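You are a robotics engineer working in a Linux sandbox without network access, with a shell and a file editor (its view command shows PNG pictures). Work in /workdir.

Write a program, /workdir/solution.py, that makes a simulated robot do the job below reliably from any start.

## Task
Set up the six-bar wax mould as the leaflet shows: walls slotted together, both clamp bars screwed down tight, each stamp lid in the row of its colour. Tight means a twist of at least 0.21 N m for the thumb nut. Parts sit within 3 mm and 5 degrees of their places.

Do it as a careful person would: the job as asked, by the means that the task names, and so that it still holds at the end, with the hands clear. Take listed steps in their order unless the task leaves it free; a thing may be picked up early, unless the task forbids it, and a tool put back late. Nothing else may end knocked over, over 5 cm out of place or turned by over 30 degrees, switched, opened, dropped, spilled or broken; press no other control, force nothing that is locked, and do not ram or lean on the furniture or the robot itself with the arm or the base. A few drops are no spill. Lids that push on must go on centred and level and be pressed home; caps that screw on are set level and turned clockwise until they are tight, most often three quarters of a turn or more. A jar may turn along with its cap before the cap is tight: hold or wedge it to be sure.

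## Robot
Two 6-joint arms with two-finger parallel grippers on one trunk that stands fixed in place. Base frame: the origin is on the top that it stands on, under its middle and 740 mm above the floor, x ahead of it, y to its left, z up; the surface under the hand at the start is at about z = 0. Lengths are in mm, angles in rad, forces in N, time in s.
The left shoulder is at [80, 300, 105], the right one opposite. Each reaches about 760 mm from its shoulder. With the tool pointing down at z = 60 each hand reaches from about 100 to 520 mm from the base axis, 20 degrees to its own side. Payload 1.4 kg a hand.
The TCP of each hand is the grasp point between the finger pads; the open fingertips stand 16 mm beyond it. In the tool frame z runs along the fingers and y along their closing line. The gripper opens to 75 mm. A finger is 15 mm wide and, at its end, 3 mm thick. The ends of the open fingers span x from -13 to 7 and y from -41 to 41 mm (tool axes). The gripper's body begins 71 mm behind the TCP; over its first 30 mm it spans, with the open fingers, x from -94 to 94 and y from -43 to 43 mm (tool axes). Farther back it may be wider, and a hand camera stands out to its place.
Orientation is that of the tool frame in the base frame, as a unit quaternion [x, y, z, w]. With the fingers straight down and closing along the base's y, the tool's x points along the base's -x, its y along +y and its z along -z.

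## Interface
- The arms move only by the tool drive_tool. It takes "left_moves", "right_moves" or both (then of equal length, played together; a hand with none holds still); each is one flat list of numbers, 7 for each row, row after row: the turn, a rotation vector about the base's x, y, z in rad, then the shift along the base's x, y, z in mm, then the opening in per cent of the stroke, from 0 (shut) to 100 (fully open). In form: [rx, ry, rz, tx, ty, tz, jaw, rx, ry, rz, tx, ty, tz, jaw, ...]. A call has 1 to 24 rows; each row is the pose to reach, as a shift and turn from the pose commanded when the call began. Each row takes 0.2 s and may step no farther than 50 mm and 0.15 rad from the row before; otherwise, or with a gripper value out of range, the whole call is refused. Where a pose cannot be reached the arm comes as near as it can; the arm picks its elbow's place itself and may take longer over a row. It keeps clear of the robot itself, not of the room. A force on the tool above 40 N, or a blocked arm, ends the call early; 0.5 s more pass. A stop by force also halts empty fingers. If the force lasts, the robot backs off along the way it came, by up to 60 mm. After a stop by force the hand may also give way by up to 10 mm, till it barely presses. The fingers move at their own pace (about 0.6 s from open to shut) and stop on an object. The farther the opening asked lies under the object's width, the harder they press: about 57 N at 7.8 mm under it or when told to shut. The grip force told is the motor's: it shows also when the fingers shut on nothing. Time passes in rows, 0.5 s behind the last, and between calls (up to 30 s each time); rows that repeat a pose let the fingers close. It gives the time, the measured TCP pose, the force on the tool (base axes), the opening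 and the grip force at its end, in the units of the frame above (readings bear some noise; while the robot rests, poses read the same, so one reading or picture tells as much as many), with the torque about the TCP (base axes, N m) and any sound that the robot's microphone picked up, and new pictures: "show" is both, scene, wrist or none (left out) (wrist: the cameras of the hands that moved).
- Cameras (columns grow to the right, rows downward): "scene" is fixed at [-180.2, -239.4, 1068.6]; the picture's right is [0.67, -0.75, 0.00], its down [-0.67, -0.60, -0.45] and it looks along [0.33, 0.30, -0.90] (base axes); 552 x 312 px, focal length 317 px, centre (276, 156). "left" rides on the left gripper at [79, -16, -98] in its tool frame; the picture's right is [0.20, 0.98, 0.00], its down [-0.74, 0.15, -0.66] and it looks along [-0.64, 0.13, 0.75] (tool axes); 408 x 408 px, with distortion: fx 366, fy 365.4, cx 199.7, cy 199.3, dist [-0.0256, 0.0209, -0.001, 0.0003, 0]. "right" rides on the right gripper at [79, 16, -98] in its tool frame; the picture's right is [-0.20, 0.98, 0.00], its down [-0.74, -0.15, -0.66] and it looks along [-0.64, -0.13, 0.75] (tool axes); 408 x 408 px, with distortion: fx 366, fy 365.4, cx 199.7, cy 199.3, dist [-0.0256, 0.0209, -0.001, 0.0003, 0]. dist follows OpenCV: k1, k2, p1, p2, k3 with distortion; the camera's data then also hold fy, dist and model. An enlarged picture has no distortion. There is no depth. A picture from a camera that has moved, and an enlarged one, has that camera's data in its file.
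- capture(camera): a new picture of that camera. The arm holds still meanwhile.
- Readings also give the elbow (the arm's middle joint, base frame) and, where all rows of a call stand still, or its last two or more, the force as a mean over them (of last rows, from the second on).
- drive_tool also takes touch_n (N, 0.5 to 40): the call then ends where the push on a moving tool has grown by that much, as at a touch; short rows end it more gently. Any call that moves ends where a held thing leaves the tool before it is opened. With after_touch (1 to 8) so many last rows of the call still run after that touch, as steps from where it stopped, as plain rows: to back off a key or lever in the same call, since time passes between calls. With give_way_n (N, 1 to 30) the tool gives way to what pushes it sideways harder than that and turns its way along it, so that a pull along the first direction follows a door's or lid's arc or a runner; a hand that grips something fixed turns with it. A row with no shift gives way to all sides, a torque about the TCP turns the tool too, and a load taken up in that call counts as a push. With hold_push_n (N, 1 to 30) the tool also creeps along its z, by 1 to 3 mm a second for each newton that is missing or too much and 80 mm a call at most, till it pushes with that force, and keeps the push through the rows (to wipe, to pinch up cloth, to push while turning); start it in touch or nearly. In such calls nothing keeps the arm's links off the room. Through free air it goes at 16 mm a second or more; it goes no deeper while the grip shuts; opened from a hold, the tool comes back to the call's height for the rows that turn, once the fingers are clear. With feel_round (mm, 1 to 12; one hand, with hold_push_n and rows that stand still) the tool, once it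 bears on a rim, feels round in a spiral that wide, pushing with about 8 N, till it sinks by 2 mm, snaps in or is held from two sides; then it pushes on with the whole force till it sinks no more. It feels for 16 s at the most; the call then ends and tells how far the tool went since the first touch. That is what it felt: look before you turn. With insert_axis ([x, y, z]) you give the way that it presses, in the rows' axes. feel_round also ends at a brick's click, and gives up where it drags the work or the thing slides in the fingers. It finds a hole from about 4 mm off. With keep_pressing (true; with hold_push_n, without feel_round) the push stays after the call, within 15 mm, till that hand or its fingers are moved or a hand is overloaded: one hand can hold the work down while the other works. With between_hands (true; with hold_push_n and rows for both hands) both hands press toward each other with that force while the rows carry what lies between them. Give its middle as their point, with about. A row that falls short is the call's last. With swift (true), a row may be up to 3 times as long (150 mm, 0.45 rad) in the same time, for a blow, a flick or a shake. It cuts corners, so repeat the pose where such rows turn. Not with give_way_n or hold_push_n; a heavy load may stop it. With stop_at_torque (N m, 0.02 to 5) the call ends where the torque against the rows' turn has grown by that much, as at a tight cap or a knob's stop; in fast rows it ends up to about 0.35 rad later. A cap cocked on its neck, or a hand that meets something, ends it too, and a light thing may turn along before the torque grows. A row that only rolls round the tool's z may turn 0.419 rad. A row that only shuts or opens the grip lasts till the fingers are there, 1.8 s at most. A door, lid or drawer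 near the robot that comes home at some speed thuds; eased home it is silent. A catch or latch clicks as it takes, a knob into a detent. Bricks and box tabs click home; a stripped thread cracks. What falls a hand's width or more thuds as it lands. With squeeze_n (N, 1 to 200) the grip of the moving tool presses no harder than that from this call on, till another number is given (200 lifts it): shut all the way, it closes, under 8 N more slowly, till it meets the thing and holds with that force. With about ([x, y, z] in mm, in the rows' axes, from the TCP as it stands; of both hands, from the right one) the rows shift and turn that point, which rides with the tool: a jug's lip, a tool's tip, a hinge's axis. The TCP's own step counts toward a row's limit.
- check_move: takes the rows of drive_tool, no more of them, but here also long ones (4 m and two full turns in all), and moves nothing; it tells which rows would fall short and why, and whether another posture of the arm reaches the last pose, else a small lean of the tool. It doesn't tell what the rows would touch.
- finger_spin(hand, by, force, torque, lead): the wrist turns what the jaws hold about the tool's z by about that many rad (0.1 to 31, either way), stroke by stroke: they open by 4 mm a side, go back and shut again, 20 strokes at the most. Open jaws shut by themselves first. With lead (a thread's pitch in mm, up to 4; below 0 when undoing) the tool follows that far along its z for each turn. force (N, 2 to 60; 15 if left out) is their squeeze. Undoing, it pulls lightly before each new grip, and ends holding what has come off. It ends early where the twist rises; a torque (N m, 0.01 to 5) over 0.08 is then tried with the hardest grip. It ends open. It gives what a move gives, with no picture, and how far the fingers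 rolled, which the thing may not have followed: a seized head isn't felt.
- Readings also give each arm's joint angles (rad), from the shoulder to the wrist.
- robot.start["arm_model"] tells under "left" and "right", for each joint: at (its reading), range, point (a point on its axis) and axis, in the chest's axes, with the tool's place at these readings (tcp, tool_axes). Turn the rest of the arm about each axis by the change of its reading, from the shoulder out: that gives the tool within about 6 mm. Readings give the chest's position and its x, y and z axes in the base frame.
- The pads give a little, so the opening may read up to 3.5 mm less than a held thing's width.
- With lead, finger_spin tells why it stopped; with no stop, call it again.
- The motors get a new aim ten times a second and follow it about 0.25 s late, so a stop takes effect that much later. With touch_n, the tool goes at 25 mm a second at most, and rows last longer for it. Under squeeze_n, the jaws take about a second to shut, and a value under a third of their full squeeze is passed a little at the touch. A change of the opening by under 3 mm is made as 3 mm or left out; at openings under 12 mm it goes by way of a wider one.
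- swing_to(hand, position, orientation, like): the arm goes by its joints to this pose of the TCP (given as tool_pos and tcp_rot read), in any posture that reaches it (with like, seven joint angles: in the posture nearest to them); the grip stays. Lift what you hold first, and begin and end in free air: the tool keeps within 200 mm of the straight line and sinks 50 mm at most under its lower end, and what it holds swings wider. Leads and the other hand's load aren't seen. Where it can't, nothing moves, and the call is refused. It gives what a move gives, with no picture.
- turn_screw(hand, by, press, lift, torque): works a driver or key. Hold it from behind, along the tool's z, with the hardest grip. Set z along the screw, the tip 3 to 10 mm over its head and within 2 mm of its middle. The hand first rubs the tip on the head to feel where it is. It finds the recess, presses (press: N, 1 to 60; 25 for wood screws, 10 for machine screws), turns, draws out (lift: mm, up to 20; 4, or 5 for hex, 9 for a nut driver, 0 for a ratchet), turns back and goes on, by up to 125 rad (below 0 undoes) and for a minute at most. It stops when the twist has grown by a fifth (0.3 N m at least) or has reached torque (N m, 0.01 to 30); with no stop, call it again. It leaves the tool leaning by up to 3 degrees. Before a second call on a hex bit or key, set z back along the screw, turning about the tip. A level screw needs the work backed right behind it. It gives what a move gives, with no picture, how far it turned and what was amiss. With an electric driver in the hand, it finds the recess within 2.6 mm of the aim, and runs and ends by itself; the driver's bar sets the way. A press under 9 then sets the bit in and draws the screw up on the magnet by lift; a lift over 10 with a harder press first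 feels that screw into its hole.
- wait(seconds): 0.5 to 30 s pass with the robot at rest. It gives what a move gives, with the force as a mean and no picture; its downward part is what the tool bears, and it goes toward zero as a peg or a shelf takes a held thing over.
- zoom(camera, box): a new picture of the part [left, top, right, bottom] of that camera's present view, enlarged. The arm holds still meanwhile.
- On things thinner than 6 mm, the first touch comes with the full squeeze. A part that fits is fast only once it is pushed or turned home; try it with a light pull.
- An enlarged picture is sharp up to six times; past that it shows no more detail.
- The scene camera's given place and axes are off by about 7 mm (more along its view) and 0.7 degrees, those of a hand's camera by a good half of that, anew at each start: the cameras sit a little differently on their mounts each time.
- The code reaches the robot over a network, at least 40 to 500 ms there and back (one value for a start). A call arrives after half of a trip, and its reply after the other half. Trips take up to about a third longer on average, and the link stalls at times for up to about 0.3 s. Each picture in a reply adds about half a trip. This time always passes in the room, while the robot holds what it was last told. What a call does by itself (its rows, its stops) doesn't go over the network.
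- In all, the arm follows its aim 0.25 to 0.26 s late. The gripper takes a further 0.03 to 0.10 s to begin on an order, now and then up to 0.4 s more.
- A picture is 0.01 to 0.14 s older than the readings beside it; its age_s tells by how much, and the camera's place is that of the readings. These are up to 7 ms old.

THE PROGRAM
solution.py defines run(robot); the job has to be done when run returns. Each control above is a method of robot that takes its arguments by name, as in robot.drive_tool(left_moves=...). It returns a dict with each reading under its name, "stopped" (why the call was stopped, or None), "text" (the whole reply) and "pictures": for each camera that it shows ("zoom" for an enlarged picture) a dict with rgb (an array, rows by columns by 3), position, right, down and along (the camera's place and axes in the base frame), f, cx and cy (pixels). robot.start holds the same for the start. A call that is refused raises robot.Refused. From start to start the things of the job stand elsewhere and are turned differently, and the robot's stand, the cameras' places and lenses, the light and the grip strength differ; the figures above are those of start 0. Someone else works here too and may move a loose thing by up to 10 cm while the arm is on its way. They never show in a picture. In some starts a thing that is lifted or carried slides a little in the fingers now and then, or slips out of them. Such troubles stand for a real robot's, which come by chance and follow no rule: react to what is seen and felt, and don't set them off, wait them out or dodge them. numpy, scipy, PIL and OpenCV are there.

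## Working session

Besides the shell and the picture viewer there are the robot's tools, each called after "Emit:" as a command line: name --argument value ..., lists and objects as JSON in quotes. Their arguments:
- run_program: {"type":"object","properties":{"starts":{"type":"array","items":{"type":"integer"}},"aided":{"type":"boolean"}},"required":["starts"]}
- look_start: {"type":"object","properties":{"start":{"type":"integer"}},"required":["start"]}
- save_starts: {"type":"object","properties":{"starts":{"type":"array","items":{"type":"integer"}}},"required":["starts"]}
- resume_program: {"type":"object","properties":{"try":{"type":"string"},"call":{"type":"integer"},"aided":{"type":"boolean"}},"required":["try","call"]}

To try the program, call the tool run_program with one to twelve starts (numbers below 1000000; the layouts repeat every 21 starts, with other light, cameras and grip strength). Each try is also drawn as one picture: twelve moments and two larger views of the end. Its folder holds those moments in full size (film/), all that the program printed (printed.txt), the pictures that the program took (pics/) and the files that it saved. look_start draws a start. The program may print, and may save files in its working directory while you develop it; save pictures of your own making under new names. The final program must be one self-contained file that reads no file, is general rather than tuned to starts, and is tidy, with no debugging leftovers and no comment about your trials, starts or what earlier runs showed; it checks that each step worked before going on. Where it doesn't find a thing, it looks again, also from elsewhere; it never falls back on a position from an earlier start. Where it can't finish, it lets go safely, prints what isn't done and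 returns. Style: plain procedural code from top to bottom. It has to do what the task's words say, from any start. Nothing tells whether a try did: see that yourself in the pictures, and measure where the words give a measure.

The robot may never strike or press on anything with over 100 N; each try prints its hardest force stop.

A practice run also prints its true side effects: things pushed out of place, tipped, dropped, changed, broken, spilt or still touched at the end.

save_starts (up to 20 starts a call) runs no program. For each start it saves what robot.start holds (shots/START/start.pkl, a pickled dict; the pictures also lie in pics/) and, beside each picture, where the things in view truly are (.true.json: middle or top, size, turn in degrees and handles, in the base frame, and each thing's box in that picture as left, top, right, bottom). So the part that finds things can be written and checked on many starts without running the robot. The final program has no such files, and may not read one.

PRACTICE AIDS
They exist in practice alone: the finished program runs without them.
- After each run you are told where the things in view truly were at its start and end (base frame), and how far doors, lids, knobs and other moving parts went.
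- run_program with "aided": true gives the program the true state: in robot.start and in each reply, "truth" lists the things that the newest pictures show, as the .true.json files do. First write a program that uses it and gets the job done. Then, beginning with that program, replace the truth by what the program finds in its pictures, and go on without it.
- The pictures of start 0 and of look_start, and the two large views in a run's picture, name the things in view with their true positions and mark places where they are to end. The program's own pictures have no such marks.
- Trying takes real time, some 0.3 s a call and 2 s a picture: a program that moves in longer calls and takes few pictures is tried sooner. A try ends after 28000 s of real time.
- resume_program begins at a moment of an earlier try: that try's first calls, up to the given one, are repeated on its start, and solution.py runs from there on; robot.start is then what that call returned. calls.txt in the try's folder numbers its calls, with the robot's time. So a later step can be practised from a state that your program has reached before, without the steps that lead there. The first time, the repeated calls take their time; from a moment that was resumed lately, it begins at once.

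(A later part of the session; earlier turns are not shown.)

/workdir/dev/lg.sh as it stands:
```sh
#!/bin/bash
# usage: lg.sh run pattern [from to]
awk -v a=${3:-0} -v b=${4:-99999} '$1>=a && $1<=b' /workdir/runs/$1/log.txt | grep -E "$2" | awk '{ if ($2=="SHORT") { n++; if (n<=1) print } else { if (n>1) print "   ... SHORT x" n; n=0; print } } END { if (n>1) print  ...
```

Emit:
run_program --starts '[311,281,321,324,328,329,332,337,301,304,305,309]' --aided true

```text
start 311: the program ran to its end; ended at 2075 s after 1991 calls; force stops 0; side effects: none; picture: runs/069_start311/film.png
truly, at the start (base frame, mm): long mould wall middle [276.0, 212.0, 21.0], turned 0.0 degrees; long mould wall middle [276.0, 248.0, 21.0], turned 0.0 degrees; long mould wall middle [276.0, 284.0, 21.0], turned 0.0 degrees; short mould wall middle [276.0, 320.0, 18.0], turned 0.0 degrees; short mould wall middle [276.0, 356.0, 18.0], turned 0.0 degrees; short mould wall middle [276.0, 392.0, 18.0], turned 0.0 degrees; clamp bar middle [87.0, -3.0, 6.0], turned -83.0 degrees; clamp bar middle [156.0, 19.0, 6.0], turned -87.0 degrees; stamp lid middle [398.0, -229.0, 16.0], turned -91.0 degrees; stamp lid middle [200.0, -515.0, 16.0], turned -153.0 degrees; stamp lid middle [366.0, -356.0, 16.0], turned -167.0 degrees; stamp lid middle [219.0, -411.0, 16.0], turned -161.0 degrees; stamp lid middle [320.0, -229.0, 16.0], turned -86.0 degrees; stamp lid middle [540.0, -401.0, 16.0], turned 68.0 degrees; thumb nut middle [-2.0, -168.0, 9.0], turned 110.0 degrees; thumb nut middle [202.0, -304.0, 9.0], turned 25.0 degrees
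truly, at the end (base frame, mm): long mould wall middle [238.0, 0.0, 27.0], turned -90.0 degrees; long mould wall middle [301.0, 0.0, 27.0], turned -90.0 degrees; long mould wall middle [364.0, 0.0, 27.0], turned -90.0 degrees; short mould wall middle [301.0, -44.0, 30.0], turned 0.0 degrees; short mould wall middle [301.0, 46.0, 30.0], turned 0.0 degrees; short mould wall middle [301.0, 136.0, 30.0], turned 0.0 degrees; short mould wall middle [301.0, -135.0, 30.0], turned -180.0 degrees; clamp bar middle [223.0, 0.0, 44.0], turned -90.0 degrees; clamp bar middle [379.0, 1.0, 44.0], turned -90.0 degrees; stamp lid middle [269.0, 90.0, 54.0], turned -90.0 degrees; stamp lid middle [332.0, 91.0, 54.0], turned -90.0 degrees; stamp lid middle [269.0, 0.0, 54.0], turned -90.0 degrees; stamp lid middle [332.0, -90.0, 54.0], turned -90.0 degrees; stamp lid middle [269.0, -89.0, 54.0], turned -90.0 degrees; thumb nut middle [223.0, 0.0, 59.0], turned -122.0 degrees
1242 nut outcome False []
1546 nut outcome None []
The mould is set up.

start 281: the program ran to its end; ended at 2024 s after 1143 calls; force stops 0; side effects: none; picture: runs/069_start281/film.png
truly, at the start (base frame, mm): long mould wall middle [376.0, 412.0, 21.0], turned 0.0 degrees; long mould wall middle [376.0, 448.0, 21.0], turned 0.0 degrees; long mould wall middle [376.0, 484.0, 21.0], turned 0.0 degrees; short mould wall middle [397.0, 707.0, 14.0], turned 140.0 degrees; short mould wall middle [376.0, 556.0, 18.0], turned 0.0 degrees; short mould wall middle [376.0, 592.0, 18.0], turned 0.0 degrees; short mould wall middle [376.0, 628.0, 18.0], turned 0.0 degrees; clamp bar middle [119.0, 65.0, 6.0], turned 89.0 degrees; clamp bar middle [248.0, 220.0, 6.0], turned -90.0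 degrees; stamp lid middle [347.0, -161.0, 16.0], turned -166.0 degrees; stamp lid middle [315.0, -261.0, 16.0], turned -2.0 degrees; stamp lid middle [274.0, -35.0, 16.0], turned -16.0 degrees; stamp lid middle [378.0, -22.0, 16.0], turned 102.0 degrees; stamp lid middle [646.0, -90.0, 16.0], turned -5.0 degrees; thumb nut middle [470.0, -134.0, 9.0], turned -117.0 degrees; leaflet middle [659.0, 172.0, 133.0], turned -92.0 degrees
truly, at the end (base frame, mm): long mould wall middle [464.0, 200.0, 27.0], turned 90.0 degrees; long mould wall middle [401.0, 200.0, 27.0], turned -90.0 degrees; long mould wall middle [338.0, 200.0, 27.0], turned -90.0 degrees; short mould wall middle [402.0, 334.0, 30.0], turned 180.0 degrees; short mould wall middle [401.0, 155.0, 30.0], turned 0.0 degrees; short mould wall middle [401.0, 245.0, 30.0], turned 0.0 degrees; clamp bar middle [323.0, 200.0, 44.0], turned 90.0 degrees; clamp bar middle [479.0, 201.0, 44.0], turned 90.0 degrees; stamp lid middle [432.0, 289.0, 54.0], turned 90.0 degrees; stamp lid middle [370.0, 289.0, 54.0], turned -90.0 degrees; stamp lid middle [369.0, 199.0, 54.0], turned 90.0 degrees; stamp lid middle [432.0, 200.0, 54.0], turned -90.0 degrees; stamp lid middle [432.0, 110.0, 54.0], turned -90.0 degrees; thumb nut middle [479.0, 200.0, 58.0], turned 33.0 degrees; thumb nut middle [323.0, 200.0, 58.0], turned -138.0 degrees
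752 nut outcome False []
755 nut outcome None []
The mould is set up.

start 321: the program ran to its end; ended at 2381 s after 1540 calls; force stops 0; side effects: none; picture: runs/069_start321/film.png
truly, at the start (base frame, mm): long mould wall middle [376.0, 212.0, 21.0], turned 0.0 degrees; long mould wall middle [376.0, 248.0, 21.0], turned 0.0 degrees; long mould wall middle [376.0, 284.0, 21.0], turned 0.0 degrees; short mould wall middle [376.0, 320.0, 18.0], turned 0.0 degrees; short mould wall middle [376.0, 392.0, 18.0], turned 0.0 degrees; short mould wall middle [376.0, 428.0, 18.0], turned 0.0 degrees; clamp bar middle [165.0, 72.0, 6.0], turned -91.0 degrees; clamp bar middle [228.0, 6.0, 6.0], turned -90.0 degrees; stamp lid middle [466.0, -245.0, 16.0], turned -1.0 degrees; stamp lid middle [283.0, -368.0, 16.0], turned 67.0 degrees; stamp lid middle [384.0, -402.0, 16.0], turned -93.0 degrees; stamp lid middle [356.0, -240.0, 16.0], turned 86.0 degrees; stamp lid middle [129.0, -172.0, 16.0], turned -5.0 degrees; stamp lid middle [667.0, -392.0, 16.0], turned 141.0 degrees; thumb nut middle [224.0, -252.0, 9.0], turned 108.0 degrees; thumb nut middle [18.0, -152.0, 9.0], turned 169.0 degrees
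truly, at the end (base frame, mm): long mould wall middle [464.0, 0.0, 27.0], turned -90.0 degrees; long mould wall middle [338.0, 0.0, 27.0], turned -90.0 degrees; long mould wall middle [401.0, 0.0, 27.0], turned -90.0 degrees; short mould wall middle [402.0, -44.0, 30.0], turned 0.0 degrees; short mould wall middle [402.0, 135.0, 30.0], turned 180.0 degrees; short mould wall middle [402.0, 46.0, 30.0], turned 0.0 degrees; short mould wall middle [402.0, -134.0, 30.0], turned 0.0 degrees; clamp bar middle [323.0, 1.0, 44.0], turned -90.0 degrees; clamp bar middle [479.0, 0.0, 44.0], turned -90.0 degrees; stamp lid middle [433.0, 91.0, 54.0], turned 90.0 degrees; stamp lid middle [369.0, 90.0, 54.0], turned -90.0 degrees; stamp lid middle [370.0, 0.0, 54.0], turned -91.0 degrees; stamp lid middle [432.0, 1.0, 54.0], turned 90.0 degrees; stamp lid middle [433.0, -89.0, 54.0], turned 90.0 degrees; stamp lid middle [369.0, -90.0, 54.0], turned -90.0 degrees; thumb nut middle [479.0, 0.0, 58.0], turned 35.0 degrees
The mould is set up.

start 324: the program ran to its end; ended at 3279 s after 1984 calls; force stops 0; side effects: none; picture: runs/069_start324/film.png
truly, at the start (base frame, mm): long mould wall middle [376.0, 212.0, 21.0], turned 0.0 degrees; long mould wall middle [376.0, 248.0, 21.0], turned 0.0 degrees; long mould wall middle [376.0, 284.0, 21.0], turned 0.0 degrees; short mould wall middle [376.0, 320.0, 18.0], turned 0.0 degrees; short mould wall middle [147.0, 155.0, 14.0], turned 73.0 degrees; short mould wall middle [376.0, 392.0, 18.0], turned 0.0 degrees; short mould wall middle [376.0, 428.0, 18.0], turned 0.0 degrees; clamp bar middle [215.0, 22.0, 6.0], turned -90.0 degrees; clamp bar middle [262.0, 8.0, 6.0], turned -91.0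 degrees; stamp lid middle [283.0, -416.0, 16.0], turned -177.0 degrees; stamp lid middle [162.0, -383.0, 16.0], turned -173.0 degrees; stamp lid middle [520.0, -389.0, 16.0], turned -75.0 degrees; stamp lid middle [257.0, -214.0, 16.0], turned -41.0 degrees; stamp lid middle [379.0, -235.0, 16.0], turned -88.0 degrees; stamp lid middle [529.0, -273.0, 16.0], turned 91.0 degrees; thumb nut middle [58.0, -173.0, 9.0], turned -145.0 degrees
truly, at the end (base frame, mm): long mould wall middle [464.0, 0.0, 27.0], turned -90.0 degrees; short mould wall middle [401.0, -44.0, 30.0], turned 0.0 degrees; short mould wall middle [401.0, 45.0, 30.0], turned 0.0 degrees; short mould wall middle [401.0, 135.0, 30.0], turned 0.0 degrees; clamp bar middle [323.0, 1.0, 44.0], turned -90.0 degrees; clamp bar middle [479.0, 0.0, 44.0], turned -90.0 degrees; stamp lid middle [433.0, 91.0, 54.0], turned -90.0 degrees; stamp lid middle [369.0, 90.0, 54.0], turned 90.0 degrees; stamp lid middle [369.0, 0.0, 54.0], turned -90.0 degrees; stamp lid middle [432.0, 0.0, 54.0], turned -90.0 degrees; thumb nut middle [323.0, 0.0, 59.0], turned -106.0 degrees; thumb nut middle [479.0, 0.0, 59.0], turned 29.0 degrees
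The mould is set up.

start 328: the program ran to its end; ended at 2318 s after 1994 calls; force stops 0; side effects: none; picture: runs/069_start328/film.png
truly, at the start (base frame, mm): long mould wall middle [326.0, 362.0, 21.0], turned 0.0 degrees; long mould wall middle [326.0, 398.0, 21.0], turned 0.0 degrees; long mould wall middle [326.0, 434.0, 21.0], turned 0.0 degrees; short mould wall middle [326.0, 470.0, 18.0], turned 0.0 degrees; short mould wall middle [326.0, 506.0, 18.0], turned 0.0 degrees; short mould wall middle [326.0, 542.0, 18.0], turned 0.0 degrees; short mould wall middle [170.0, 633.0, 14.0], turned -143.0 degrees; clamp bar middle [148.0, 162.0, 6.0], turned -86.0 degrees; clamp bar middle [205.0, 172.0, 6.0], turned -90.0 degrees; stamp lid middle [458.0, -129.0, 16.0], turned 146.0 degrees; stamp lid middle [37.0, -125.0, 16.0], turned 135.0 degrees; stamp lid middle [333.0, -358.0, 16.0], turned -166.0 degrees; stamp lid middle [336.0, -100.0, 16.0], turned 179.0 degrees; stamp lid middle [199.0, -122.0, 16.0], turned -151.0 degrees; stamp lid middle [467.0, -300.0, 16.0], turned 15.0 degrees; thumb nut middle [130.0, -25.0, 9.0], turned -113.0 degrees
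truly, at the end (base frame, mm): long mould wall middle [414.0, 150.0, 27.0], turned -90.0 degrees; long mould wall middle [351.0, 150.0, 27.0], turned -90.0 degrees; long mould wall middle [288.0, 150.0, 27.0], turned -90.0 degrees; short mould wall middle [351.0, 15.0, 30.0], turned 0.0 degrees; short mould wall middle [351.0, 105.0, 30.0], turned 0.0 degrees; short mould wall middle [351.0, 285.0, 30.0], turned 0.0 degrees; short mould wall middle [351.0, 195.0, 30.0], turned 180.0 degrees; clamp bar middle [273.0, 149.0, 44.0], turned 90.0 degrees; clamp bar middle [429.0, 150.0, 44.0], turned 90.0 degrees; stamp lid middle [319.0, 240.0, 54.0], turned 90.0 degrees; stamp lid middle [382.0, 239.0, 54.0], turned -91.0 degrees; stamp lid middle [319.0, 149.0, 54.0], turned -90.0 degrees; stamp lid middle [382.0, 150.0, 54.0], turned -90.0 degrees; stamp lid middle [382.0, 60.0, 54.0], turned 90.0 degrees; stamp lid middle [320.0, 59.0, 54.0], turned 90.0 degrees; thumb nut middle [273.0, 150.0, 58.0], turned -101.0 degrees
The mould is set up.

start 329: the program ran to its end; ended at 1926 s after 1397 calls; force stops 0; side effects: none; picture: runs/069_start329/film.png
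truly, at the start (base frame, mm): long mould wall middle [376.0, 212.0, 21.0], turned 0.0 degrees; long mould wall middle [376.0, 248.0, 21.0], turned 0.0 degrees; long mould wall middle [376.0, 284.0, 21.0], turned 0.0 degrees; short mould wall middle [376.0, 320.0, 18.0], turned 0.0 degrees; short mould wall middle [376.0, 356.0, 18.0], turned 0.0 degrees; short mould wall middle [376.0, 392.0, 18.0], turned 0.0 degrees; short mould wall middle [291.0, 487.0, 14.0], turned 173.0 degrees; clamp bar middle [178.0, 141.0, 6.0], turned 95.0 degrees; clamp bar middle [261.0, -6.0, 6.0], turned -90.0 degrees; stamp lid middle [476.0, -250.0, 16.0], turned -95.0 degrees; stamp lid middle [156.0, -64.0, 16.0], turned 161.0 degrees; stamp lid middle [380.0, -244.0, 16.0], turned -88.0 degrees; stamp lid middle [389.0, -409.0, 16.0], turned -35.0 degrees; stamp lid middle [277.0, -247.0, 16.0], turned -94.0 degrees; stamp lid middle [545.0, -364.0, 16.0], turned -90.0 degrees; thumb nut middle [76.0, 40.0, 9.0], turned -178.0 degrees
truly, at the end (base frame, mm): long mould wall middle [464.0, 0.0, 27.0], turned -90.0 degrees; long mould wall middle [338.0, 0.0, 27.0], turned -90.0 degrees; long mould wall middle [401.0, 0.0, 27.0], turned -90.0 degrees; short mould wall middle [401.0, -45.0, 30.0], turned 0.0 degrees; short mould wall middle [401.0, 45.0, 30.0], turned 0.0 degrees; short mould wall middle [402.0, 135.0, 30.0], turned 0.0 degrees; short mould wall middle [401.0, -135.0, 30.0], turned -180.0 degrees; clamp bar middle [323.0, 1.0, 44.0], turned 90.0 degrees; clamp bar middle [479.0, -1.0, 44.0], turned -90.0 degrees; stamp lid middle [369.0, 91.0, 54.0], turned 90.0 degrees; stamp lid middle [432.0, 91.0, 54.0], turned -90.0 degrees; stamp lid middle [432.0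, 0.0, 54.0], turned 90.0 degrees; stamp lid middle [370.0, 0.0, 54.0], turned -90.0 degrees; stamp lid middle [432.0, -89.0, 54.0], turned -90.0 degrees; stamp lid middle [369.0, -89.0, 54.0], turned 90.0 degrees; thumb nut middle [323.0, 0.0, 59.0], turned 67.0 degrees
The mould is set up.

start 332: the program ran to its end; ended at 2449 s after 1622 calls; force stops 0; side effects: none; picture: runs/069_start332/film.png
truly, at the start (base frame, mm): long mould wall middle [276.0, 212.0, 21.0], turned 0.0 degrees; long mould wall middle [276.0, 248.0, 21.0], turned 0.0 degrees; long mould wall middle [276.0, 284.0, 21.0], turned 0.0 degrees; short mould wall middle [276.0, 320.0, 18.0], turned 0.0 degrees; short mould wall middle [276.0, 356.0, 18.0], turned 0.0 degrees; short mould wall middle [276.0, 392.0, 18.0], turned 0.0 degrees; short mould wall middle [212.0, 485.0, 14.0], turned 21.0 degrees; clamp bar middle [87.0, -3.0, 6.0], turned -83.0 degrees; clamp bar middle [156.0, 19.0, 6.0], turned -87.0 degrees; stamp lid middle [398.0, -229.0, 16.0], turned -91.0 degrees; stamp lid middle [366.0, -356.0, 16.0], turned -167.0 degrees; stamp lid middle [219.0, -411.0, 16.0], turned -161.0 degrees; stamp lid middle [320.0, -229.0, 16.0], turned -86.0 degrees; stamp lid middle [540.0, -401.0, 16.0], turned 68.0 degrees; thumb nut middle [202.0, -304.0, 9.0], turned 25.0 degrees; leaflet middle [550.0, -35.0, 133.0], turned -88.0 degrees
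truly, at the end (base frame, mm): long mould wall middle [301.0, 0.0, 27.0], turned -90.0 degrees; long mould wall middle [364.0, 0.0, 27.0], turned -90.0 degrees; long mould wall middle [238.0, 0.0, 27.0], turned -90.0 degrees; short mould wall middle [301.0, -44.0, 30.0], turned 0.0 degrees; short mould wall middle [301.0, 46.0, 30.0], turned 0.0 degrees; short mould wall middle [301.0, -135.0, 30.0], turned -180.0 degrees; clamp bar middle [223.0, 0.0, 44.0], turned -90.0 degrees; clamp bar middle [379.0, 1.0, 44.0], turned -90.0 degrees; stamp lid middle [270.0, 1.0, 54.0], turned -90.0 degrees; stamp lid middle [333.0, 1.0, 54.0], turned -90.0 degrees; stamp lid middle [333.0, -90.0, 54.0], turned -90.0 degrees; stamp lid middle [270.0, -90.0, 54.0], turned -90.0 degrees; thumb nut middle [223.0, 0.0, 59.0], turned 80.0 degrees; thumb nut middle [379.0, 0.0, 59.0], turned 150.0 degrees
221 STOPPED drive_tool stopped in row 5 (left hand): the held thing left the tool; the commanded pose is now the measured one
223 long wall outcome None []
388 long wall outcome None []
The mould is set up.

start 337: the program ran to its end; ended at 2023 s after 1566 calls; force stops 0; side effects: none; picture: runs/069_start337/film.png
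truly, at the start (base frame, mm): long mould wall middle [376.0, 212.0, 21.0], turned 0.0 degrees; long mould wall middle [376.0, 248.0, 21.0], turned 0.0 degrees; long mould wall middle [376.0, 284.0, 21.0], turned 0.0 degrees; short mould wall middle [376.0, 320.0, 18.0], turned 0.0 degrees; short mould wall middle [376.0, 356.0, 18.0], turned 0.0 degrees; short mould wall middle [304.0, 490.0, 14.0], turned -155.0 degrees; short mould wall middle [376.0, 428.0, 18.0], turned 0.0 degrees; clamp bar middle [113.0, 40.0, 6.0], turned 97.0 degrees; clamp bar middle [225.0, 31.0, 6.0], turned -88.0 degrees; stamp lid middle [485.0, -266.0, 16.0], turned -89.0 degrees; stamp lid middle [441.0, -428.0, 16.0], turned 63.0 degrees; stamp lid middle [221.0, -476.0, 16.0], turned 85.0 degrees; stamp lid middle [175.0, -173.0, 16.0], turned -11.0 degrees; stamp lid middle [405.0, -294.0, 16.0], turned -95.0 degrees; stamp lid middle [582.0, -349.0, 16.0], turned 72.0 degrees; thumb nut middle [230.0, -260.0, 9.0], turned -27.0 degrees
truly, at the end (base frame, mm): long mould wall middle [464.0, 0.0, 27.0], turned -90.0 degrees; long mould wall middle [338.0, 0.0, 27.0], turned -90.0 degrees; long mould wall middle [401.0, 0.0, 27.0], turned -90.0 degrees; short mould wall middle [402.0, -45.0, 30.0], turned 0.0 degrees; short mould wall middle [402.0, 45.0, 30.0], turned 0.0 degrees; short mould wall middle [402.0, -135.0, 30.0], turned 180.0 degrees; short mould wall middle [402.0, 136.0, 30.0], turned 0.0 degrees; clamp bar middle [323.0, 1.0, 44.0], turned 90.0 degrees; clamp bar middle [479.0, 1.0, 44.0], turned -90.0 degrees; stamp lid middle [433.0, 90.0, 54.0], turned 91.0 degrees; stamp lid middle [370.0, 1.0, 54.0], turned -90.0 degrees; stamp lid middle [433.0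, 0.0, 54.0], turned -90.0 degrees; stamp lid middle [432.0, -89.0, 54.0], turned -90.0 degrees; stamp lid middle [369.0, -89.0, 54.0], turned 90.0 degrees; thumb nut middle [479.0, 0.0, 59.0], turned -63.0 degrees; thumb nut middle [323.0, 0.0, 59.0], turned 76.0 degrees
667 bar outcome False []
769 bar outcome None []
The mould is set up.

start 301: the program ran to its end; ended at 2246 s after 1502 calls; force stops 0; side effects: none; picture: runs/069_start301/film.png
truly, at the start (base frame, mm): long mould wall middle [376.0, 212.0, 21.0], turned 0.0 degrees; long mould wall middle [376.0, 248.0, 21.0], turned 0.0 degrees; long mould wall middle [376.0, 284.0, 21.0], turned 0.0 degrees; short mould wall middle [484.0, 503.0, 14.0], turned 173.0 degrees; short mould wall middle [376.0, 356.0, 18.0], turned 0.0 degrees; short mould wall middle [376.0, 392.0, 18.0], turned 0.0 degrees; short mould wall middle [376.0, 428.0, 18.0], turned 0.0 degrees; clamp bar middle [177.0, 27.0, 6.0], turned -90.0 degrees; clamp bar middle [245.0, 2.0, 6.0], turned -93.0 degrees; stamp lid middle [303.0, -252.0, 16.0], turned 63.0 degrees; stamp lid middle [187.0, -395.0, 16.0], turned 67.0 degrees; stamp lid middle [375.0, -374.0, 16.0], turned -76.0 degrees; stamp lid middle [148.0, -203.0, 16.0], turned 2.0 degrees; stamp lid middle [460.0, -259.0, 16.0], turned -30.0 degrees; stamp lid middle [549.0, -398.0, 16.0], turned -26.0 degrees; thumb nut middle [303.0, -367.0, 9.0], turned 84.0 degrees
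truly, at the end (base frame, mm): long mould wall middle [338.0, 0.0, 27.0], turned -90.0 degrees; long mould wall middle [401.0, 0.0, 27.0], turned -90.0 degrees; short mould wall middle [401.0, 135.0, 30.0], turned -180.0 degrees; short mould wall middle [401.0, -45.0, 30.0], turned 0.0 degrees; clamp bar middle [323.0, -1.0, 44.0], turned -90.0 degrees; clamp bar middle [479.0, 0.0, 44.0], turned -89.0 degrees; stamp lid middle [432.0, 90.0, 54.0], turned 90.0 degrees; stamp lid middle [369.0, 90.0, 54.0], turned 89.0 degrees; stamp lid middle [432.0, 0.0, 54.0], turned -90.0 degrees; stamp lid middle [369.0, 0.0, 54.0], turned 90.0 degrees; thumb nut middle [479.0, 0.0, 58.0], turned 171.0 degrees; thumb nut middle [323.0, 0.0, 58.0], turned -76.0 degrees
308 STOPPED drive_tool stopped in row 6 (left hand): the held thing left the tool; the commanded pose is now the measured one
310 short wall outcome None []
465 STOPPED drive_tool stopped in row 5 (right hand): the held thing left the tool; the commanded pose is now the measured one
467 bar outcome None []
The mould is set up.

start 304: the program ran to its end; ended at 1912 s after 1102 calls; force stops 0; side effects: none; picture: runs/069_start304/film.png
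truly, at the start (base frame, mm): long mould wall middle [376.0, 412.0, 21.0], turned 0.0 degrees; long mould wall middle [376.0, 448.0, 21.0], turned 0.0 degrees; long mould wall middle [376.0, 484.0, 21.0], turned 0.0 degrees; short mould wall middle [376.0, 520.0, 18.0], turned 0.0 degrees; short mould wall middle [376.0, 556.0, 18.0], turned 0.0 degrees; short mould wall middle [266.0, 676.0, 14.0], turned -170.0 degrees; short mould wall middle [376.0, 628.0, 18.0], turned 0.0 degrees; clamp bar middle [184.0, 205.0, 6.0], turned -102.0 degrees; clamp bar middle [258.0, 216.0, 6.0], turned -91.0 degrees; stamp lid middle [313.0, -191.0, 16.0], turned -103.0 degrees; stamp lid middle [673.0, -166.0, 16.0], turned -63.0 degrees; stamp lid middle [280.0, -50.0, 16.0], turned -58.0 degrees; stamp lid middle [524.0, -147.0, 16.0], turned 76.0 degrees; stamp lid middle [412.0, -304.0, 16.0], turned -150.0 degrees; thumb nut middle [189.0, -38.0, 9.0], turned -159.0 degrees; thumb nut middle [101.0, -74.0, 9.0], turned 101.0 degrees
truly, at the end (base frame, mm): long mould wall middle [464.0, 200.0, 27.0], turned 90.0 degrees; long mould wall middle [401.0, 200.0, 27.0], turned -90.0 degrees; long mould wall middle [338.0, 200.0, 27.0], turned -90.0 degrees; short mould wall middle [401.0, 65.0, 30.0], turned 0.0 degrees; short mould wall middle [401.0, 155.0, 30.0], turned 0.0 degrees; short mould wall middle [401.0, 245.0, 30.0], turned -180.0 degrees; short mould wall middle [401.0, 335.0, 30.0], turned 0.0 degrees; clamp bar middle [323.0, 199.0, 44.0], turned -90.0 degrees; clamp bar middle [479.0, 200.0, 44.0], turned 90.0 degrees; stamp lid middle [433.0, 290.0, 54.0], turned 90.0 degrees; stamp lid middle [369.0, 290.0, 54.0], turned -90.0 degrees; stamp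 lid middle [369.0, 200.0, 54.0], turned 90.0 degrees; stamp lid middle [432.0, 200.0, 54.0], turned -90.0 degrees; stamp lid middle [369.0, 110.0, 54.0], turned 90.0 degrees; stamp lid middle [432.0, 111.0, 54.0], turned -90.0 degrees; thumb nut middle [479.0, 200.0, 59.0], turned -121.0 degrees
842 STOPPED drive_tool stopped in row 2 (left hand): the held thing left the tool; the commanded pose is now the measured one
The mould is set up.

start 305: the program ran to its end; ended at 2354 s after 1559 calls; force stops 0; side effects: none; picture: runs/069_start305/film.png
truly, at the start (base frame, mm): long mould wall middle [376.0, 212.0, 21.0], turned 0.0 degrees; long mould wall middle [376.0, 248.0, 21.0], turned 0.0 degrees; long mould wall middle [376.0, 284.0, 21.0], turned 0.0 degrees; short mould wall middle [346.0, 503.0, 14.0], turned -144.0 degrees; short mould wall middle [376.0, 356.0, 18.0], turned 0.0 degrees; short mould wall middle [376.0, 392.0, 18.0], turned 0.0 degrees; short mould wall middle [376.0, 428.0, 18.0], turned 0.0 degrees; clamp bar middle [109.0, 67.0, 6.0], turned -98.0 degrees; clamp bar middle [221.0, -10.0, 6.0], turned -103.0 degrees; stamp lid middle [498.0, -257.0, 16.0], turned -98.0 degrees; stamp lid middle [244.0, -432.0, 16.0], turned 156.0 degrees; stamp lid middle [486.0, -500.0, 16.0], turned -20.0 degrees; stamp lid middle [254.0, -243.0, 16.0], turned 14.0 degrees; stamp lid middle [407.0, -236.0, 16.0], turned -82.0 degrees; stamp lid middle [368.0, -369.0, 16.0], turned -42.0 degrees; thumb nut middle [235.0, -318.0, 9.0], turned 122.0 degrees
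truly, at the end (base frame, mm): long mould wall middle [464.0, 0.0, 27.0], turned -90.0 degrees; long mould wall middle [338.0, 0.0, 27.0], turned -90.0 degrees; long mould wall middle [401.0, 0.0, 27.0], turned -90.0 degrees; short mould wall middle [401.0, 135.0, 30.0], turned -180.0 degrees; short mould wall middle [401.0, -45.0, 30.0], turned 0.0 degrees; short mould wall middle [401.0, 45.0, 30.0], turned 0.0 degrees; short mould wall middle [401.0, -135.0, 30.0], turned 0.0 degrees; clamp bar middle [323.0, -1.0, 44.0], turned -90.0 degrees; clamp bar middle [479.0, 0.0, 44.0], turned -90.0 degrees; stamp lid middle [432.0, 90.0, 54.0], turned -90.0 degrees; stamp lid middle [369.0, 89.0, 54.0], turned 90.0 degrees; stamp lid middle [369.0, 0.0, 54.0], turned -90.0 degrees; stamp lid middle [432.0, 0.0, 54.0], turned -90.0 degrees; thumb nut middle [323.0, 0.0, 58.0], turned 167.0 degrees; thumb nut middle [479.0, 0.0, 58.0], turned 80.0 degrees
The mould is set up.

start 309: the program ran to its end; ended at 2261 s after 1170 calls; force stops 0; side effects: none; picture: runs/069_start309/film.png
truly, at the start (base frame, mm): long mould wall middle [376.0, 412.0, 21.0], turned 0.0 degrees; long mould wall middle [376.0, 448.0, 21.0], turned 0.0 degrees; long mould wall middle [376.0, 484.0, 21.0], turned 0.0 degrees; short mould wall middle [376.0, 556.0, 18.0], turned 0.0 degrees; short mould wall middle [305.0, 681.0, 14.0], turned 10.0 degrees; short mould wall middle [376.0, 628.0, 18.0], turned 0.0 degrees; clamp bar middle [189.0, 199.0, 6.0], turned -93.0 degrees; clamp bar middle [250.0, 231.0, 6.0], turned -86.0 degrees; stamp lid middle [495.0, -83.0, 16.0], turned -72.0 degrees; stamp lid middle [125.0, -156.0, 16.0], turned -67.0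 degrees; stamp lid middle [322.0, -208.0, 16.0], turned -16.0 degrees; stamp lid middle [297.0, -49.0, 16.0], turned -85.0 degrees; stamp lid middle [391.0, -76.0, 16.0], turned -96.0 degrees; stamp lid middle [534.0, -216.0, 16.0], turned -47.0 degrees; thumb nut middle [228.0, 15.0, 9.0], turned -102.0 degrees; thumb nut middle [104.0, 42.0, 9.0], turned -152.0 degrees
truly, at the end (base frame, mm): long mould wall middle [464.0, 200.0, 27.0], turned 90.0 degrees; long mould wall middle [401.0, 200.0, 27.0], turned -90.0 degrees; long mould wall middle [338.0, 200.0, 27.0], turned -90.0 degrees; short mould wall middle [401.0, 66.0, 30.0], turned 0.0 degrees; short mould wall middle [401.0, 156.0, 30.0], turned 0.0 degrees; short mould wall middle [401.0, 245.0, 30.0], turned 0.0 degrees; short mould wall middle [402.0, 335.0, 30.0], turned 0.0 degrees; clamp bar middle [323.0, 200.0, 44.0], turned -90.0 degrees; clamp bar middle [479.0, 201.0, 44.0], turned 90.0 degrees; stamp lid middle [369.0, 290.0, 54.0], turned -90.0 degrees; stamp lid middle [433.0, 291.0, 54.0], turned 90.0 degrees; stamp lid middle [369.0, 201.0, 54.0], turned 90.0 degrees; stamp lid middle [433.0, 201.0, 54.0], turned -90.0 degrees; stamp lid middle [433.0, 111.0, 54.0], turned -90.0 degrees; stamp lid middle [370.0, 110.0, 54.0], turned -90.0 degrees; thumb nut middle [479.0, 200.0, 59.0], turned -65.0 degrees
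820 STOPPED drive_tool stopped in row 2 (left hand): the held thing left the tool; the commanded pose is now the measured one
The mould is set up.
```

```bash
cd /workdir; grep -h "sweep" runs/069_*/log.txt | cut -c1-150; python3 tmp/dabs.py 069 | grep -v clipped:; python3 tmp/dabs2.py 069 | grep "along mean"; grep -E "^(83[6-9]|84[0-9]) " runs/069_start304/trace.txt | cut -c1-200;  W=150 dev/lg.sh 069_start304 "." 835 870
```

```text
741   sweep 120 turned 2276 twists 0.4 [0.01 0.06 0.04 0.05 0.07 0.28 0.32 0.42 0.43 0.38 0.25 0.07 0.67 0.44]
900   sweep 120 turned 2238 twists 0.3 [ 0.07  0.    0.08  0.04 -0.04  0.02  0.01  0.23  0.28  0.33  0.39  0.42  0.54  0.68]
731   sweep 95 turned 2350 twists 0.1 [0.07 0.06 0.08 0.11 0.14 0.08 0.13 0.18 0.23 0.33 0.37 0.55 0.64 0.8 ]
1177   sweep 120 turned 2252 twists 0.3 [ 0.04  0.08  0.05 -0.02  0.14  0.13  0.08  0.09  0.26  0.23  0.06  0.53  0.68  0.81]
657   sweep 120 turned 2252 twists 0.4 [0.07 0.1  0.12 0.07 0.12 0.13 0.12 0.18 0.1  0.29 0.39 0.49 0.62 0.72]
847   sweep 120 turned 2290 twists 0.4 [ 0.05  0.07 -0.    0.03  0.01  0.06  0.34  0.36  0.19  0.66  0.61  0.42 -0.05  0.62]
826   sweep 90 turned 2230 twists 0.1 [0.06 0.01 0.1  0.09 0.06 0.06 0.05 0.05 0.25 0.31 0.4  0.44 0.54 0.7 ]
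1328   sweep 120 turned 2280 twists 0.4 [ 0.04  0.07 -0.02  0.08  0.    0.04 -0.1   0.14  0.37  0.42  0.48  0.25 -0.01  0.66]
622   sweep 120 turned 2274 twists 0.5 [0.13 0.09 0.09 0.06 0.08 0.04 0.11 0.1  0.2  0.47 0.49 0.38 0.11 0.73]
826   sweep 120 turned 2298 twists 0.4 [ 0.11  0.06  0.05  0.08  0.07  0.32  0.36  0.22  0.05  0.57  0.34 -0.05  0.67  0.63]
922   sweep 120 turned 2244 twists 0.5 [0.03 0.05 0.07 0.08 0.06 0.05 0.05 0.04 0.14 0.45 0.51 0.37 0.07 0.77]
1773   sweep 120 turned 2214 twists 0.6 [0.07 0.08 0.02 0.06 0.03 0.06 0.08 0.08 0.06 0.13 0.33 0.41 0.61 0.69]
754   sweep 90 turned 2230 twists 0.2 [ 0.11 -0.02  0.12  0.05  0.06  0.06  0.12  0.16  0.23  0.29  0.38  0.46  0.58  0.75]
1200   sweep 120 turned 2222 twists 0.4 [0.03 0.04 0.1  0.08 0.08 0.06 0.07 0.04 0.08 0.25 0.33 0.44 0.54 0.66]
783   sweep 95 turned 2334 twists 0.2 [0.07 0.06 0.08 0.02 0.05 0.09 0.06 0.1  0.15 0.16 0.41 0.53 0.68 0.56]
1625   sweep 120 turned 2222 twists 0.4 [0.11 0.08 0.11 0.1  0.08 0.07 0.05 0.1  0.12 0.22 0.33 0.43 0.56 0.7 ]
658   sweep 120 turned 2280 twists 0.5 [0.09 0.09 0.11 0.   0.01 0.06 0.05 0.17 0.35 0.46 0.3  0.1  0.67 0.59]
1696   sweep 120 turned 2280 twists 0.4 [0.06 0.05 0.04 0.02 0.03 0.03 0.07 0.07 0.34 0.4  0.33 0.07 0.67 0.71]
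684   sweep 90 turned 2230 twists 0.1 [ 0.01 -0.07 -0.02  0.04 -0.03  0.09  0.06  0.07  0.21  0.3   0.4   0.5   0.65  0.74]
1149   sweep 120 turned 2214 twists 0.6 [-0.04 -0.03  0.16  0.14  0.04  0.08  0.05  0.    0.06 -0.01  0.34  0.49  0.61  0.8 ]
963   sweep 120 turned 2222 twists 0.5 [ 0.02  0.04  0.04  0.03  0.02  0.08  0.09 -0.01  0.11  0.31  0.39  0.47  0.61  0.77]
1397   sweep 120 turned 2318 twists 0.5 [ 0.07  0.    0.06 -0.03  0.01  0.06  0.31  0.46  0.38  0.21  0.01  0.66  0.08  0.46]
1092   sweep 95 turned 2312 twists 0.2 [-0.01  0.05  0.09  0.16  0.1   0.15  0.13  0.16  0.22  0.3   0.33  0.42  0.53  0.68]
1324   sweep 120 turned 2206 twists 0.7 [ 0.04  0.02  0.03  0.02  0.02  0.02  0.06 -0.   -0.02  0.04  0.18  0.43  0.58  0.7 ]
bar 24 rim [-2.5 -2.4 -0.8  0.1  1.6  3.4  3.6] clipped 2 dabs [ 1.   7.2 17.1 18.  24. ]
   hole z (rim+last) [-14.5 -12.8  -9.6  -7.9  -6.3  -5.1  -3.9]
   miss z (rim+landed) [-3.  -2.7 -1.9 -0.4  0.7  3.1  3.7]
   hole xy [1.7 2.6 3.1 3.4 4.2]
nut 24 rim [-2.5 -2.4 -0.7 -0.3  0.4  0.8  1.2] clipped 2 dabs [2. 3. 6. 6. 7.]
   hole z (rim+last) [-8.8 -8.4 -8.1 -7.6 -7.2 -5.9 -5.5]
   miss z (rim+landed) [-3.2 -1.1 -0.9 -0.4  0.1  1.3  1.7]
   hole xy [1.8 2.7 3.  3.2 3.5]
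lid 76 rim [-2.5 -2.5 -2.1 -1.4 -0.8 -0.   1.7] clipped 5 dabs [ 2.   3.   4.   4.2 35. ]
   hole z (rim+last) [-9.9 -8.7 -7.9 -6.8 -6.4 -5.4 -4.7]
   miss z (rim+landed) [-5.7 -4.9 -3.1 -2.3 -1.9 -1.   0.2]
   hole xy [1.1 1.7 2.3 2.9 4. ]
069_start281 561 bar left 2.9 18 [-1.2  4.  -8. ] z 0.1
069_start324 481 bar left -0.9 24 [-1.8 -3.  -8.8] z -1.0
069_start324 541 bar left -1.8 18 [  1.4  -2.2 -10.8] z -0.5
069_start324 1654 lid right -2.0 35 [3.3 2.3 0.3] z -0.2
069_start337 534 bar left -0.2 15 [  1.5   0.6 -12.7] z 0.1
nut 22 along mean -0.44 sd 1.66 across mean -0.59 sd 0.97 corr -0.18 fit [-0.3 -0.4] slope 1.5
bar 22 along mean -0.33 sd 1.67 across mean 0.27 sd 1.28 corr -0.62 fit [-0.6 -0.1] slope 1.24
lid 70 along mean 0.21 sd 1.01 across mean -0.12 sd 0.93 corr -0.13 fit [-0.1  0.1] slope 1.26
836 rows 6 last [0.003, 0.011, -0.538, -0.913, 0.906, -2.729, 0.0] F [-3.4, 0.8, 0.3] M [-0.16, 0.09, 0.47] q [0.12, 0.171, 0.0, 1.904, 1.157, 1.391, 1.206] jaw 27.0
837 rows 2 last [-0.004, -0.001, -0.139, -0.1, 0.209, 0.054, 0.0] F [-4.1, 1.9, 0.3] M [-0.13, 0.03, 0.4] q [0.133, 0.209, 0.0, 1.857, 1.185, 1.405, 1.082] jaw 27.0
838 rows 2 last [-0.004, -0.001, -0.139, -0.083, 0.233, 0.034, 0.0] F [-5.6, 1.7, 0.4] M [0.03, -0.1, 0.21] q [0.148, 0.246, 0.0, 1.81, 1.208, 1.421, 0.937] jaw 26.4
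839 rows 6 last [-0.013, -0.002, -0.523, -0.118, 1.011, -0.024, 0.0] F [-1.5, 2.6, 1.0] M [0.17, 0.16, 0.78] q [0.216, 0.339, 0.0, 1.684, 1.274, 1.475, 0.553] jaw 25.2
840 rows 2 last [-0.003, -0.0, -0.139, 0.026, 0.287, -0.04, 0.0] F [-2.8, 3.4, 1.4] M [-0.07, 0.1, 0.81] q [0.243, 0.354, 0.0, 1.66, 1.279, 1.492, 0.433] jaw 26.1
841 rows 2 last [-0.003, -0.0, -0.14, 0.051, 0.285, -0.051, 0.0] F [-3.8, 4.0, -0.6] M [-0.17, -0.03, 0.52] q [0.276, 0.368, 0.0, 1.635, 1.285, 1.517, 0.297] jaw 26.4
842 rows 2 last [-0.003, -0.0, -0.14, 0.076, 0.279, -0.061, 0.0] F [0.2, 0.6, -0.5] M [-0.02, -0.09, 0.01] q [0.311, 0.377, 0.0, 1.616, 1.223, 1.552, 0.147] jaw 0.0
843 rows 2 last [0.0, 0.0, 0.0, 0.0, 0.0, 0.0, 0.0] F [-0.6, 0.0, -0.8] M [-0.03, -0.08, 0.02] q [0.311, 0.377, 0.0, 1.616, 1.225, 1.552, 0.145] jaw 0.0
844 rows 2 last [0.0, 0.0, 0.0, 0.0, 0.0, 0.0, 52.0] F [-0.4, 0.0, -1.1] M [-0.01, -0.09, -0.03] q [0.309, 0.377, 0.0, 1.616, 1.234, 1.55, 0.145] jaw 38.9
845 rows 20 last [-0.059, 0.105, 1.737, -23.593, 1.145, 2.66, 52.0] F [3.5, -0.8, 0.7] M [-0.02, 0.05, -0.08] q [0.096, 0.002, 0.0, 2.086, 1.056, 1.377, 1.662] jaw 38.9
846 rows 2 last [0.0, 0.0, 0.0, 0.0, 0.0, 0.0, 0.0] F [4.1, -0.1, 0.8] M [0.12, 0.22, -0.1] q [0.093, 0.002, 0.0, 2.087, 1.033, 1.377, 1.662] jaw 27.0
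847 rows 6 last [0.02, -0.003, -0.541, 4.656, -0.926, -3.018, 0.0] F [-2.6, 1.4, 3.4] M [0.07, 0.12, 0.83] q [0.11, 0.164, 0.0, 1.902, 1.157, 1.41, 1.241] jaw 25.2
848 rows 2 last [0.005, 0.006, 0.102, 2.371, 3.547, 2.925, 0.0] F [-2.2, 0.0, 0.1] M [0.03, -0.05, 0.21] q [0.106, 0.162, 0.0, 1.902, 1.159, 1.41, 1.244] jaw 25.2
849 rows 2 last [0.0, 0.0, 0.0, 0.0, 0.0, 0.0, 52.0] F [0.0, -0.5, 0.1] M [0.0, 0.04, 0.03] q [0.106, 0.162, 0.0, 1.902, 1.157, 1.41, 1.244] jaw 39.1
842 STOPPED stopped in row 2 (left hand): the held thing left the tool; the commanded pose is now the measured one
842   SHORT stopped in row 2 (left hand): the held thing left the tool; the commanded pose is now the measured one [] [-0.32  0.39  1.63  1.31 -0.03  
847   sweep 120 turned 2290 twists 0.4 [ 0.05  0.07 -0.    0.03  0.01  0.06  0.34  0.36  0.19  0.66  0.61  0.42 -0.05  0.62]
850   OUTCOME True [([323.0, 200.0, 59.0], 136.0, 0)]
850   MOVE lid [ 412. -306.] -> [ 31.5 -90. ]  cost 2.6 right spot 5 tilt 35 bank 0 head 345 t 592
866   gripped 16.5
```

```bash
cd /workdir && cp -r src src_069 && python3 dev/build.py && wc solution.py && cat src/a_geom.py src/d_kin.py && sed -n 1,70p src/c_models.py; grep -n "note_\|truth\|open(" solution.py; awk 'length>120' solution.py | wc -l; python3 -m pyflakes solution.py 2>&1 | head
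```

```text
unused: [] twice: []
2078 lines; longest 120
 2077 13326 98568 solution.py
"""Sets up the six-bar wax mould: walls, clamp bars, thumb nuts, stamp lids.

Every part is found by fitting a model of its edges to the pictures. A held part and the mould
are fitted in the same picture of the hand's camera, and the hand is moved by their difference.
Lengths are in mm; a pose is a 4 x 4 matrix in the base frame.
"""
from functools import cache
from itertools import chain, islice, product

import cv2
import numpy as np
from scipy.linalg import block_diag
from scipy.ndimage import gaussian_filter1d
from scipy.optimize import linear_sum_assignment
from scipy.spatial import ConvexHull
from scipy.spatial.transform import Rotation

DEG = np.pi / 180
UP = np.array([0.0, 0.0, 1.0])


# ---------------------------------------------------------------- poses

def pose(shift=(0, 0, 0), turn=(0, 0, 0)):
    T = np.eye(4)
    T[:3, :3] = Rotation.from_rotvec(turn).as_matrix()
    T[:3, 3] = shift
    return T


def flat(x, y, z=0.0, yaw=0.0):
    return pose((x, y, z), (0, 0, yaw))


def inverse(T):
    S = np.eye(4)
    S[:3, :3] = T[:3, :3].T
    S[:3, 3] = -T[:3, :3].T @ T[:3, 3]
    return S


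def carry(T, points):
    return np.asarray(points, float) @ T[:3, :3].T + T[:3, 3]


def nudge(T, twist):
    """Shifts T and turns it about its own origin, both in base axes."""
    S = pose(T[:3, 3] + twist[:3], twist[3:])
    S[:3, :3] = S[:3, :3] @ T[:3, :3]
    return S


def gap(A, B):
    """The twist that takes A to B."""
    turn = Rotation.from_matrix(B[:3, :3] @ A[:3, :3].T).as_rotvec()
    return np.concatenate([B[:3, 3] - A[:3, 3], turn])


def raised(T, height, way=UP):
    return pose(height * way) @ T


def yaw_of(T):
    return np.arctan2(T[1, 0], T[0, 0])


def levelled(T, z):
    return flat(T[0, 3], T[1, 3], z, yaw_of(T))


def doubt(T, about, shift, turn):
    """The twists of T that one sigma of shift (mm) and turn (degrees) of the frame `about` give."""
    axes = about[:3, :3]
    turns = axes * (np.asarray(turn, float) * DEG)
    swing = np.cross(turns.T, T[:3, 3] - about[:3, 3]).T
    return np.block([[axes * np.asarray(shift, float), swing], [np.zeros((3, 3)), turns]])



# ---------------------------------------------------------------- the arms' geometry

HANDS = ("left", "right")
SIDE = {"left": 1.0, "right": -1.0}
UPPER_ARM, FOREARM, CRANK, WRIST, OFFSET, HAND = 264.0, 252.24, 0.2402, 74.0, 44.0, 166.3
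LOWEST = np.array([-2.5, -1.45, 0.10, -1.46, -1.45, -1.98])
HIGHEST = np.array([2.5, 2.0, 2.95, 1.46, 1.45, 1.98])
TUCKED = np.array([0.0, -0.1, 1.5, 1.3, 0.0, 0.0])
DOWN = np.diag([-1.0, 1.0, -1.0, 1.0])


def foot(hand):
    return np.array([60.0, 300.0 * SIDE[hand], 105.0])


def links(hand, q):
    """Shoulder, elbow and the two wrist points, and the tool's pose, at these joint angles."""
    out, across = np.array([np.cos(q[0]), np.sin(q[0]), 0]), np.array([-np.sin(q[0]), np.cos(q[0]), 0])
    slope, lean = np.pi / 2 + CRANK - q[1] - q[2], np.pi - q[1] - q[2] - q[3]
    shoulder = foot(hand) + 20 * out
    elbow = shoulder + UPPER_ARM * (np.sin(q[1]) * out + np.cos(q[1]) * UP)
    wrist = elbow + FOREARM * (np.cos(slope) * out + np.sin(slope) * UP)
    down, ahead = np.sin(lean) * out - np.cos(lean) * UP, np.cos(lean) * out + np.sin(lean) * UP
    knuckle = wrist + WRIST * down
    z = np.cos(q[4]) * down + np.sin(q[4]) * across
    aside = np.cos(q[4]) * across - np.sin(q[4]) * down
    x = -np.cos(q[5]) * ahead - np.sin(q[5]) * aside
    T = np.eye(4)
    T[:3] = np.array([x, np.cos(q[5]) * aside - np.sin(q[5]) * ahead, z, knuckle + OFFSET * x + HAND * z]).T
    return np.array([shoulder, elbow, wrist, knuckle]), T


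def tool_at(hand, q):
    return links(hand, q)[1]


def joints_for(hand, T):
    """The joint angles for a tool pose, and the length by which the arm could stretch farther."""
    x, z = T[:3, 0], T[:3, 2]
    knuckle = T[:3, 3] - OFFSET * x - HAND * z - foot(hand)
    swing = np.arctan2(knuckle[1], knuckle[0])
    out, across = np.array([np.cos(swing), np.sin(swing), 0]), np.array([-np.sin(swing), np.cos(swing), 0])
    lean, side = np.arctan2(z @ out, -z[2]), np.arcsin(np.clip(z @ across, -1, 1))
    far, high = knuckle @ out - WRIST * np.sin(lean) - 20, knuckle[2] + WRIST * np.cos(lean)
    span = np.hypot(far, high)
    cosine = (UPPER_ARM ** 2 + span ** 2 - FOREARM ** 2) / (2 * UPPER_ARM * span)
    rise = np.arctan2(high, far) + np.arccos(np.clip(cosine, -1, 1))
    slope = np.arctan2(high - UPPER_ARM * np.sin(rise), far - UPPER_ARM * np.cos(rise))
    down, ahead = np.sin(lean) * out - np.cos(lean) * UP, np.cos(lean) * out + np.sin(lean) * UP
    roll = np.arctan2(-x @ (np.cos(side) * across - np.sin(side) * down), -x @ ahead)
    q = np.array([swing, np.pi / 2 - rise, CRANK + rise - slope, np.pi / 2 - CRANK + slope - lean, side, roll])
    return q, UPPER_ARM + FOREARM - span


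def joints_read(hand, angles):
    s = SIDE[hand]
    return np.array([-s * angles[0], angles[1], angles[3], angles[4], s * (angles[5] - np.pi / 2), s * angles[6]])


def attitude(heading, tilt=0.0, bank=0.0):
    """The tool pointing down, with its fingers leaning by tilt toward the heading and by bank across it."""
    return pose(turn=(0, 0, heading)) @ pose(turn=(bank, 0, 0)) @ pose(turn=(0, -tilt, 0)) @ DOWN


def jacobian(hand, q):
    T = tool_at(hand, q)
    return np.column_stack([gap(T, tool_at(hand, q + step)) / 1e-5 for step in np.eye(6) * 1e-5])

# ---------------------------------------------------------------- models of the parts

def edge(start, end, face_a=UP, face_b=UP, rounded=False):
    """Sample points of one edge, with the normals of the two faces that meet there."""
    start, end = np.array(start, float), np.array(end, float)
    length = np.linalg.norm(end - start)
    margin = 0.7 if length > 4 else 0.0
    count = max(int(length / 0.7), 1)
    step = (end - start) * (1 - 2 * margin / length) / count
    points = start + (end - start) * margin / length + step * (np.arange(count)[:, None] + 0.5)
    return {"points": points, "along": np.tile(step, (count, 1)), "round": np.full(count, rounded),
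            "faces": np.tile(np.array([face_a, face_b], float), (count, 1, 1)), "solids": []}


def solid(corners, shrink=0.25):
    """A convex piece that hides what lies behind it."""
    planes = np.unique(ConvexHull(corners).equations.round(5), axis=0) + [0, 0, 0, shrink]
    return {"points": np.zeros((0, 3)), "along": np.zeros((0, 3)), "round": np.zeros(0, bool),
            "faces": np.zeros((0, 2, 3)), "solids": [planes]}


def corners_of(xs, ys, zs):
    return np.array([(x, y, z) for x in xs for y in ys for z in zs], float)


def block(xs, ys, zs):
    return solid(corners_of(xs, ys, zs))


def join(pieces):
    model = {key: np.concatenate([piece[key] for piece in pieces]) for key in ("points", "along", "round", "faces")}
    model["solids"] = [planes for piece in pieces for planes in piece["solids"]]
    return model


def placed(model, T):
    turn = T[:3, :3].T
    solids = [np.column_stack([p[:, :3] @ turn, p[:, 3] - p[:, :3] @ turn @ T[:3, 3]]) for p in model["solids"]]
    return {"points": carry(T, model["points"]), "along": model["along"] @ turn, "round": model["round"],
            "faces": model["faces"] @ turn, "solids": solids}


def prism(outline, low, high, rounded=False, rims=(True, True), sides=True):
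    """The edges of an upright prism on an anticlockwise outline; a clockwise one makes a hole."""
    outline = np.array(outline, float)
    ahead = np.roll(outline, -1, axis=0)
    normals = np.cross(np.pad(ahead - outline, ((0, 0), (0, 1))), UP)
    pieces = []
    for z, cap, wanted in zip((low, high), (-UP, UP), rims):
        if wanted:
            pieces += [edge([*a, z], [*b, z], normal, cap) for a, b, normal in zip(outline, ahead, normals)]
    if sides:
        pieces += [edge([*a, low], [*a, high], normals[k - 1], normals[k], rounded) for k, a in enumerate(outline)]
    return join(pieces)


def oblong(half_x, half_y, x=0.0, y=0.0):
    return np.array([(-1, -1), (1, -1), (1, 1), (-1, 1)]) * [half_x, half_y] + [x, y]


def circle(radius, x=0.0, y=0.0, count=40):
    angles = np.arange(count) * 2 * np.pi / count
    return np.column_stack([x + radius * np.cos(angles), y + radius * np.sin(angles)])


def drawn(outline, z):
    """An outline on a level face."""
    return join([edge([*a, z], [*b, z]) for a, b in zip(outline, np.roll(outline, -1, axis=0))])

0
python3.13: No module named pyflakes
```

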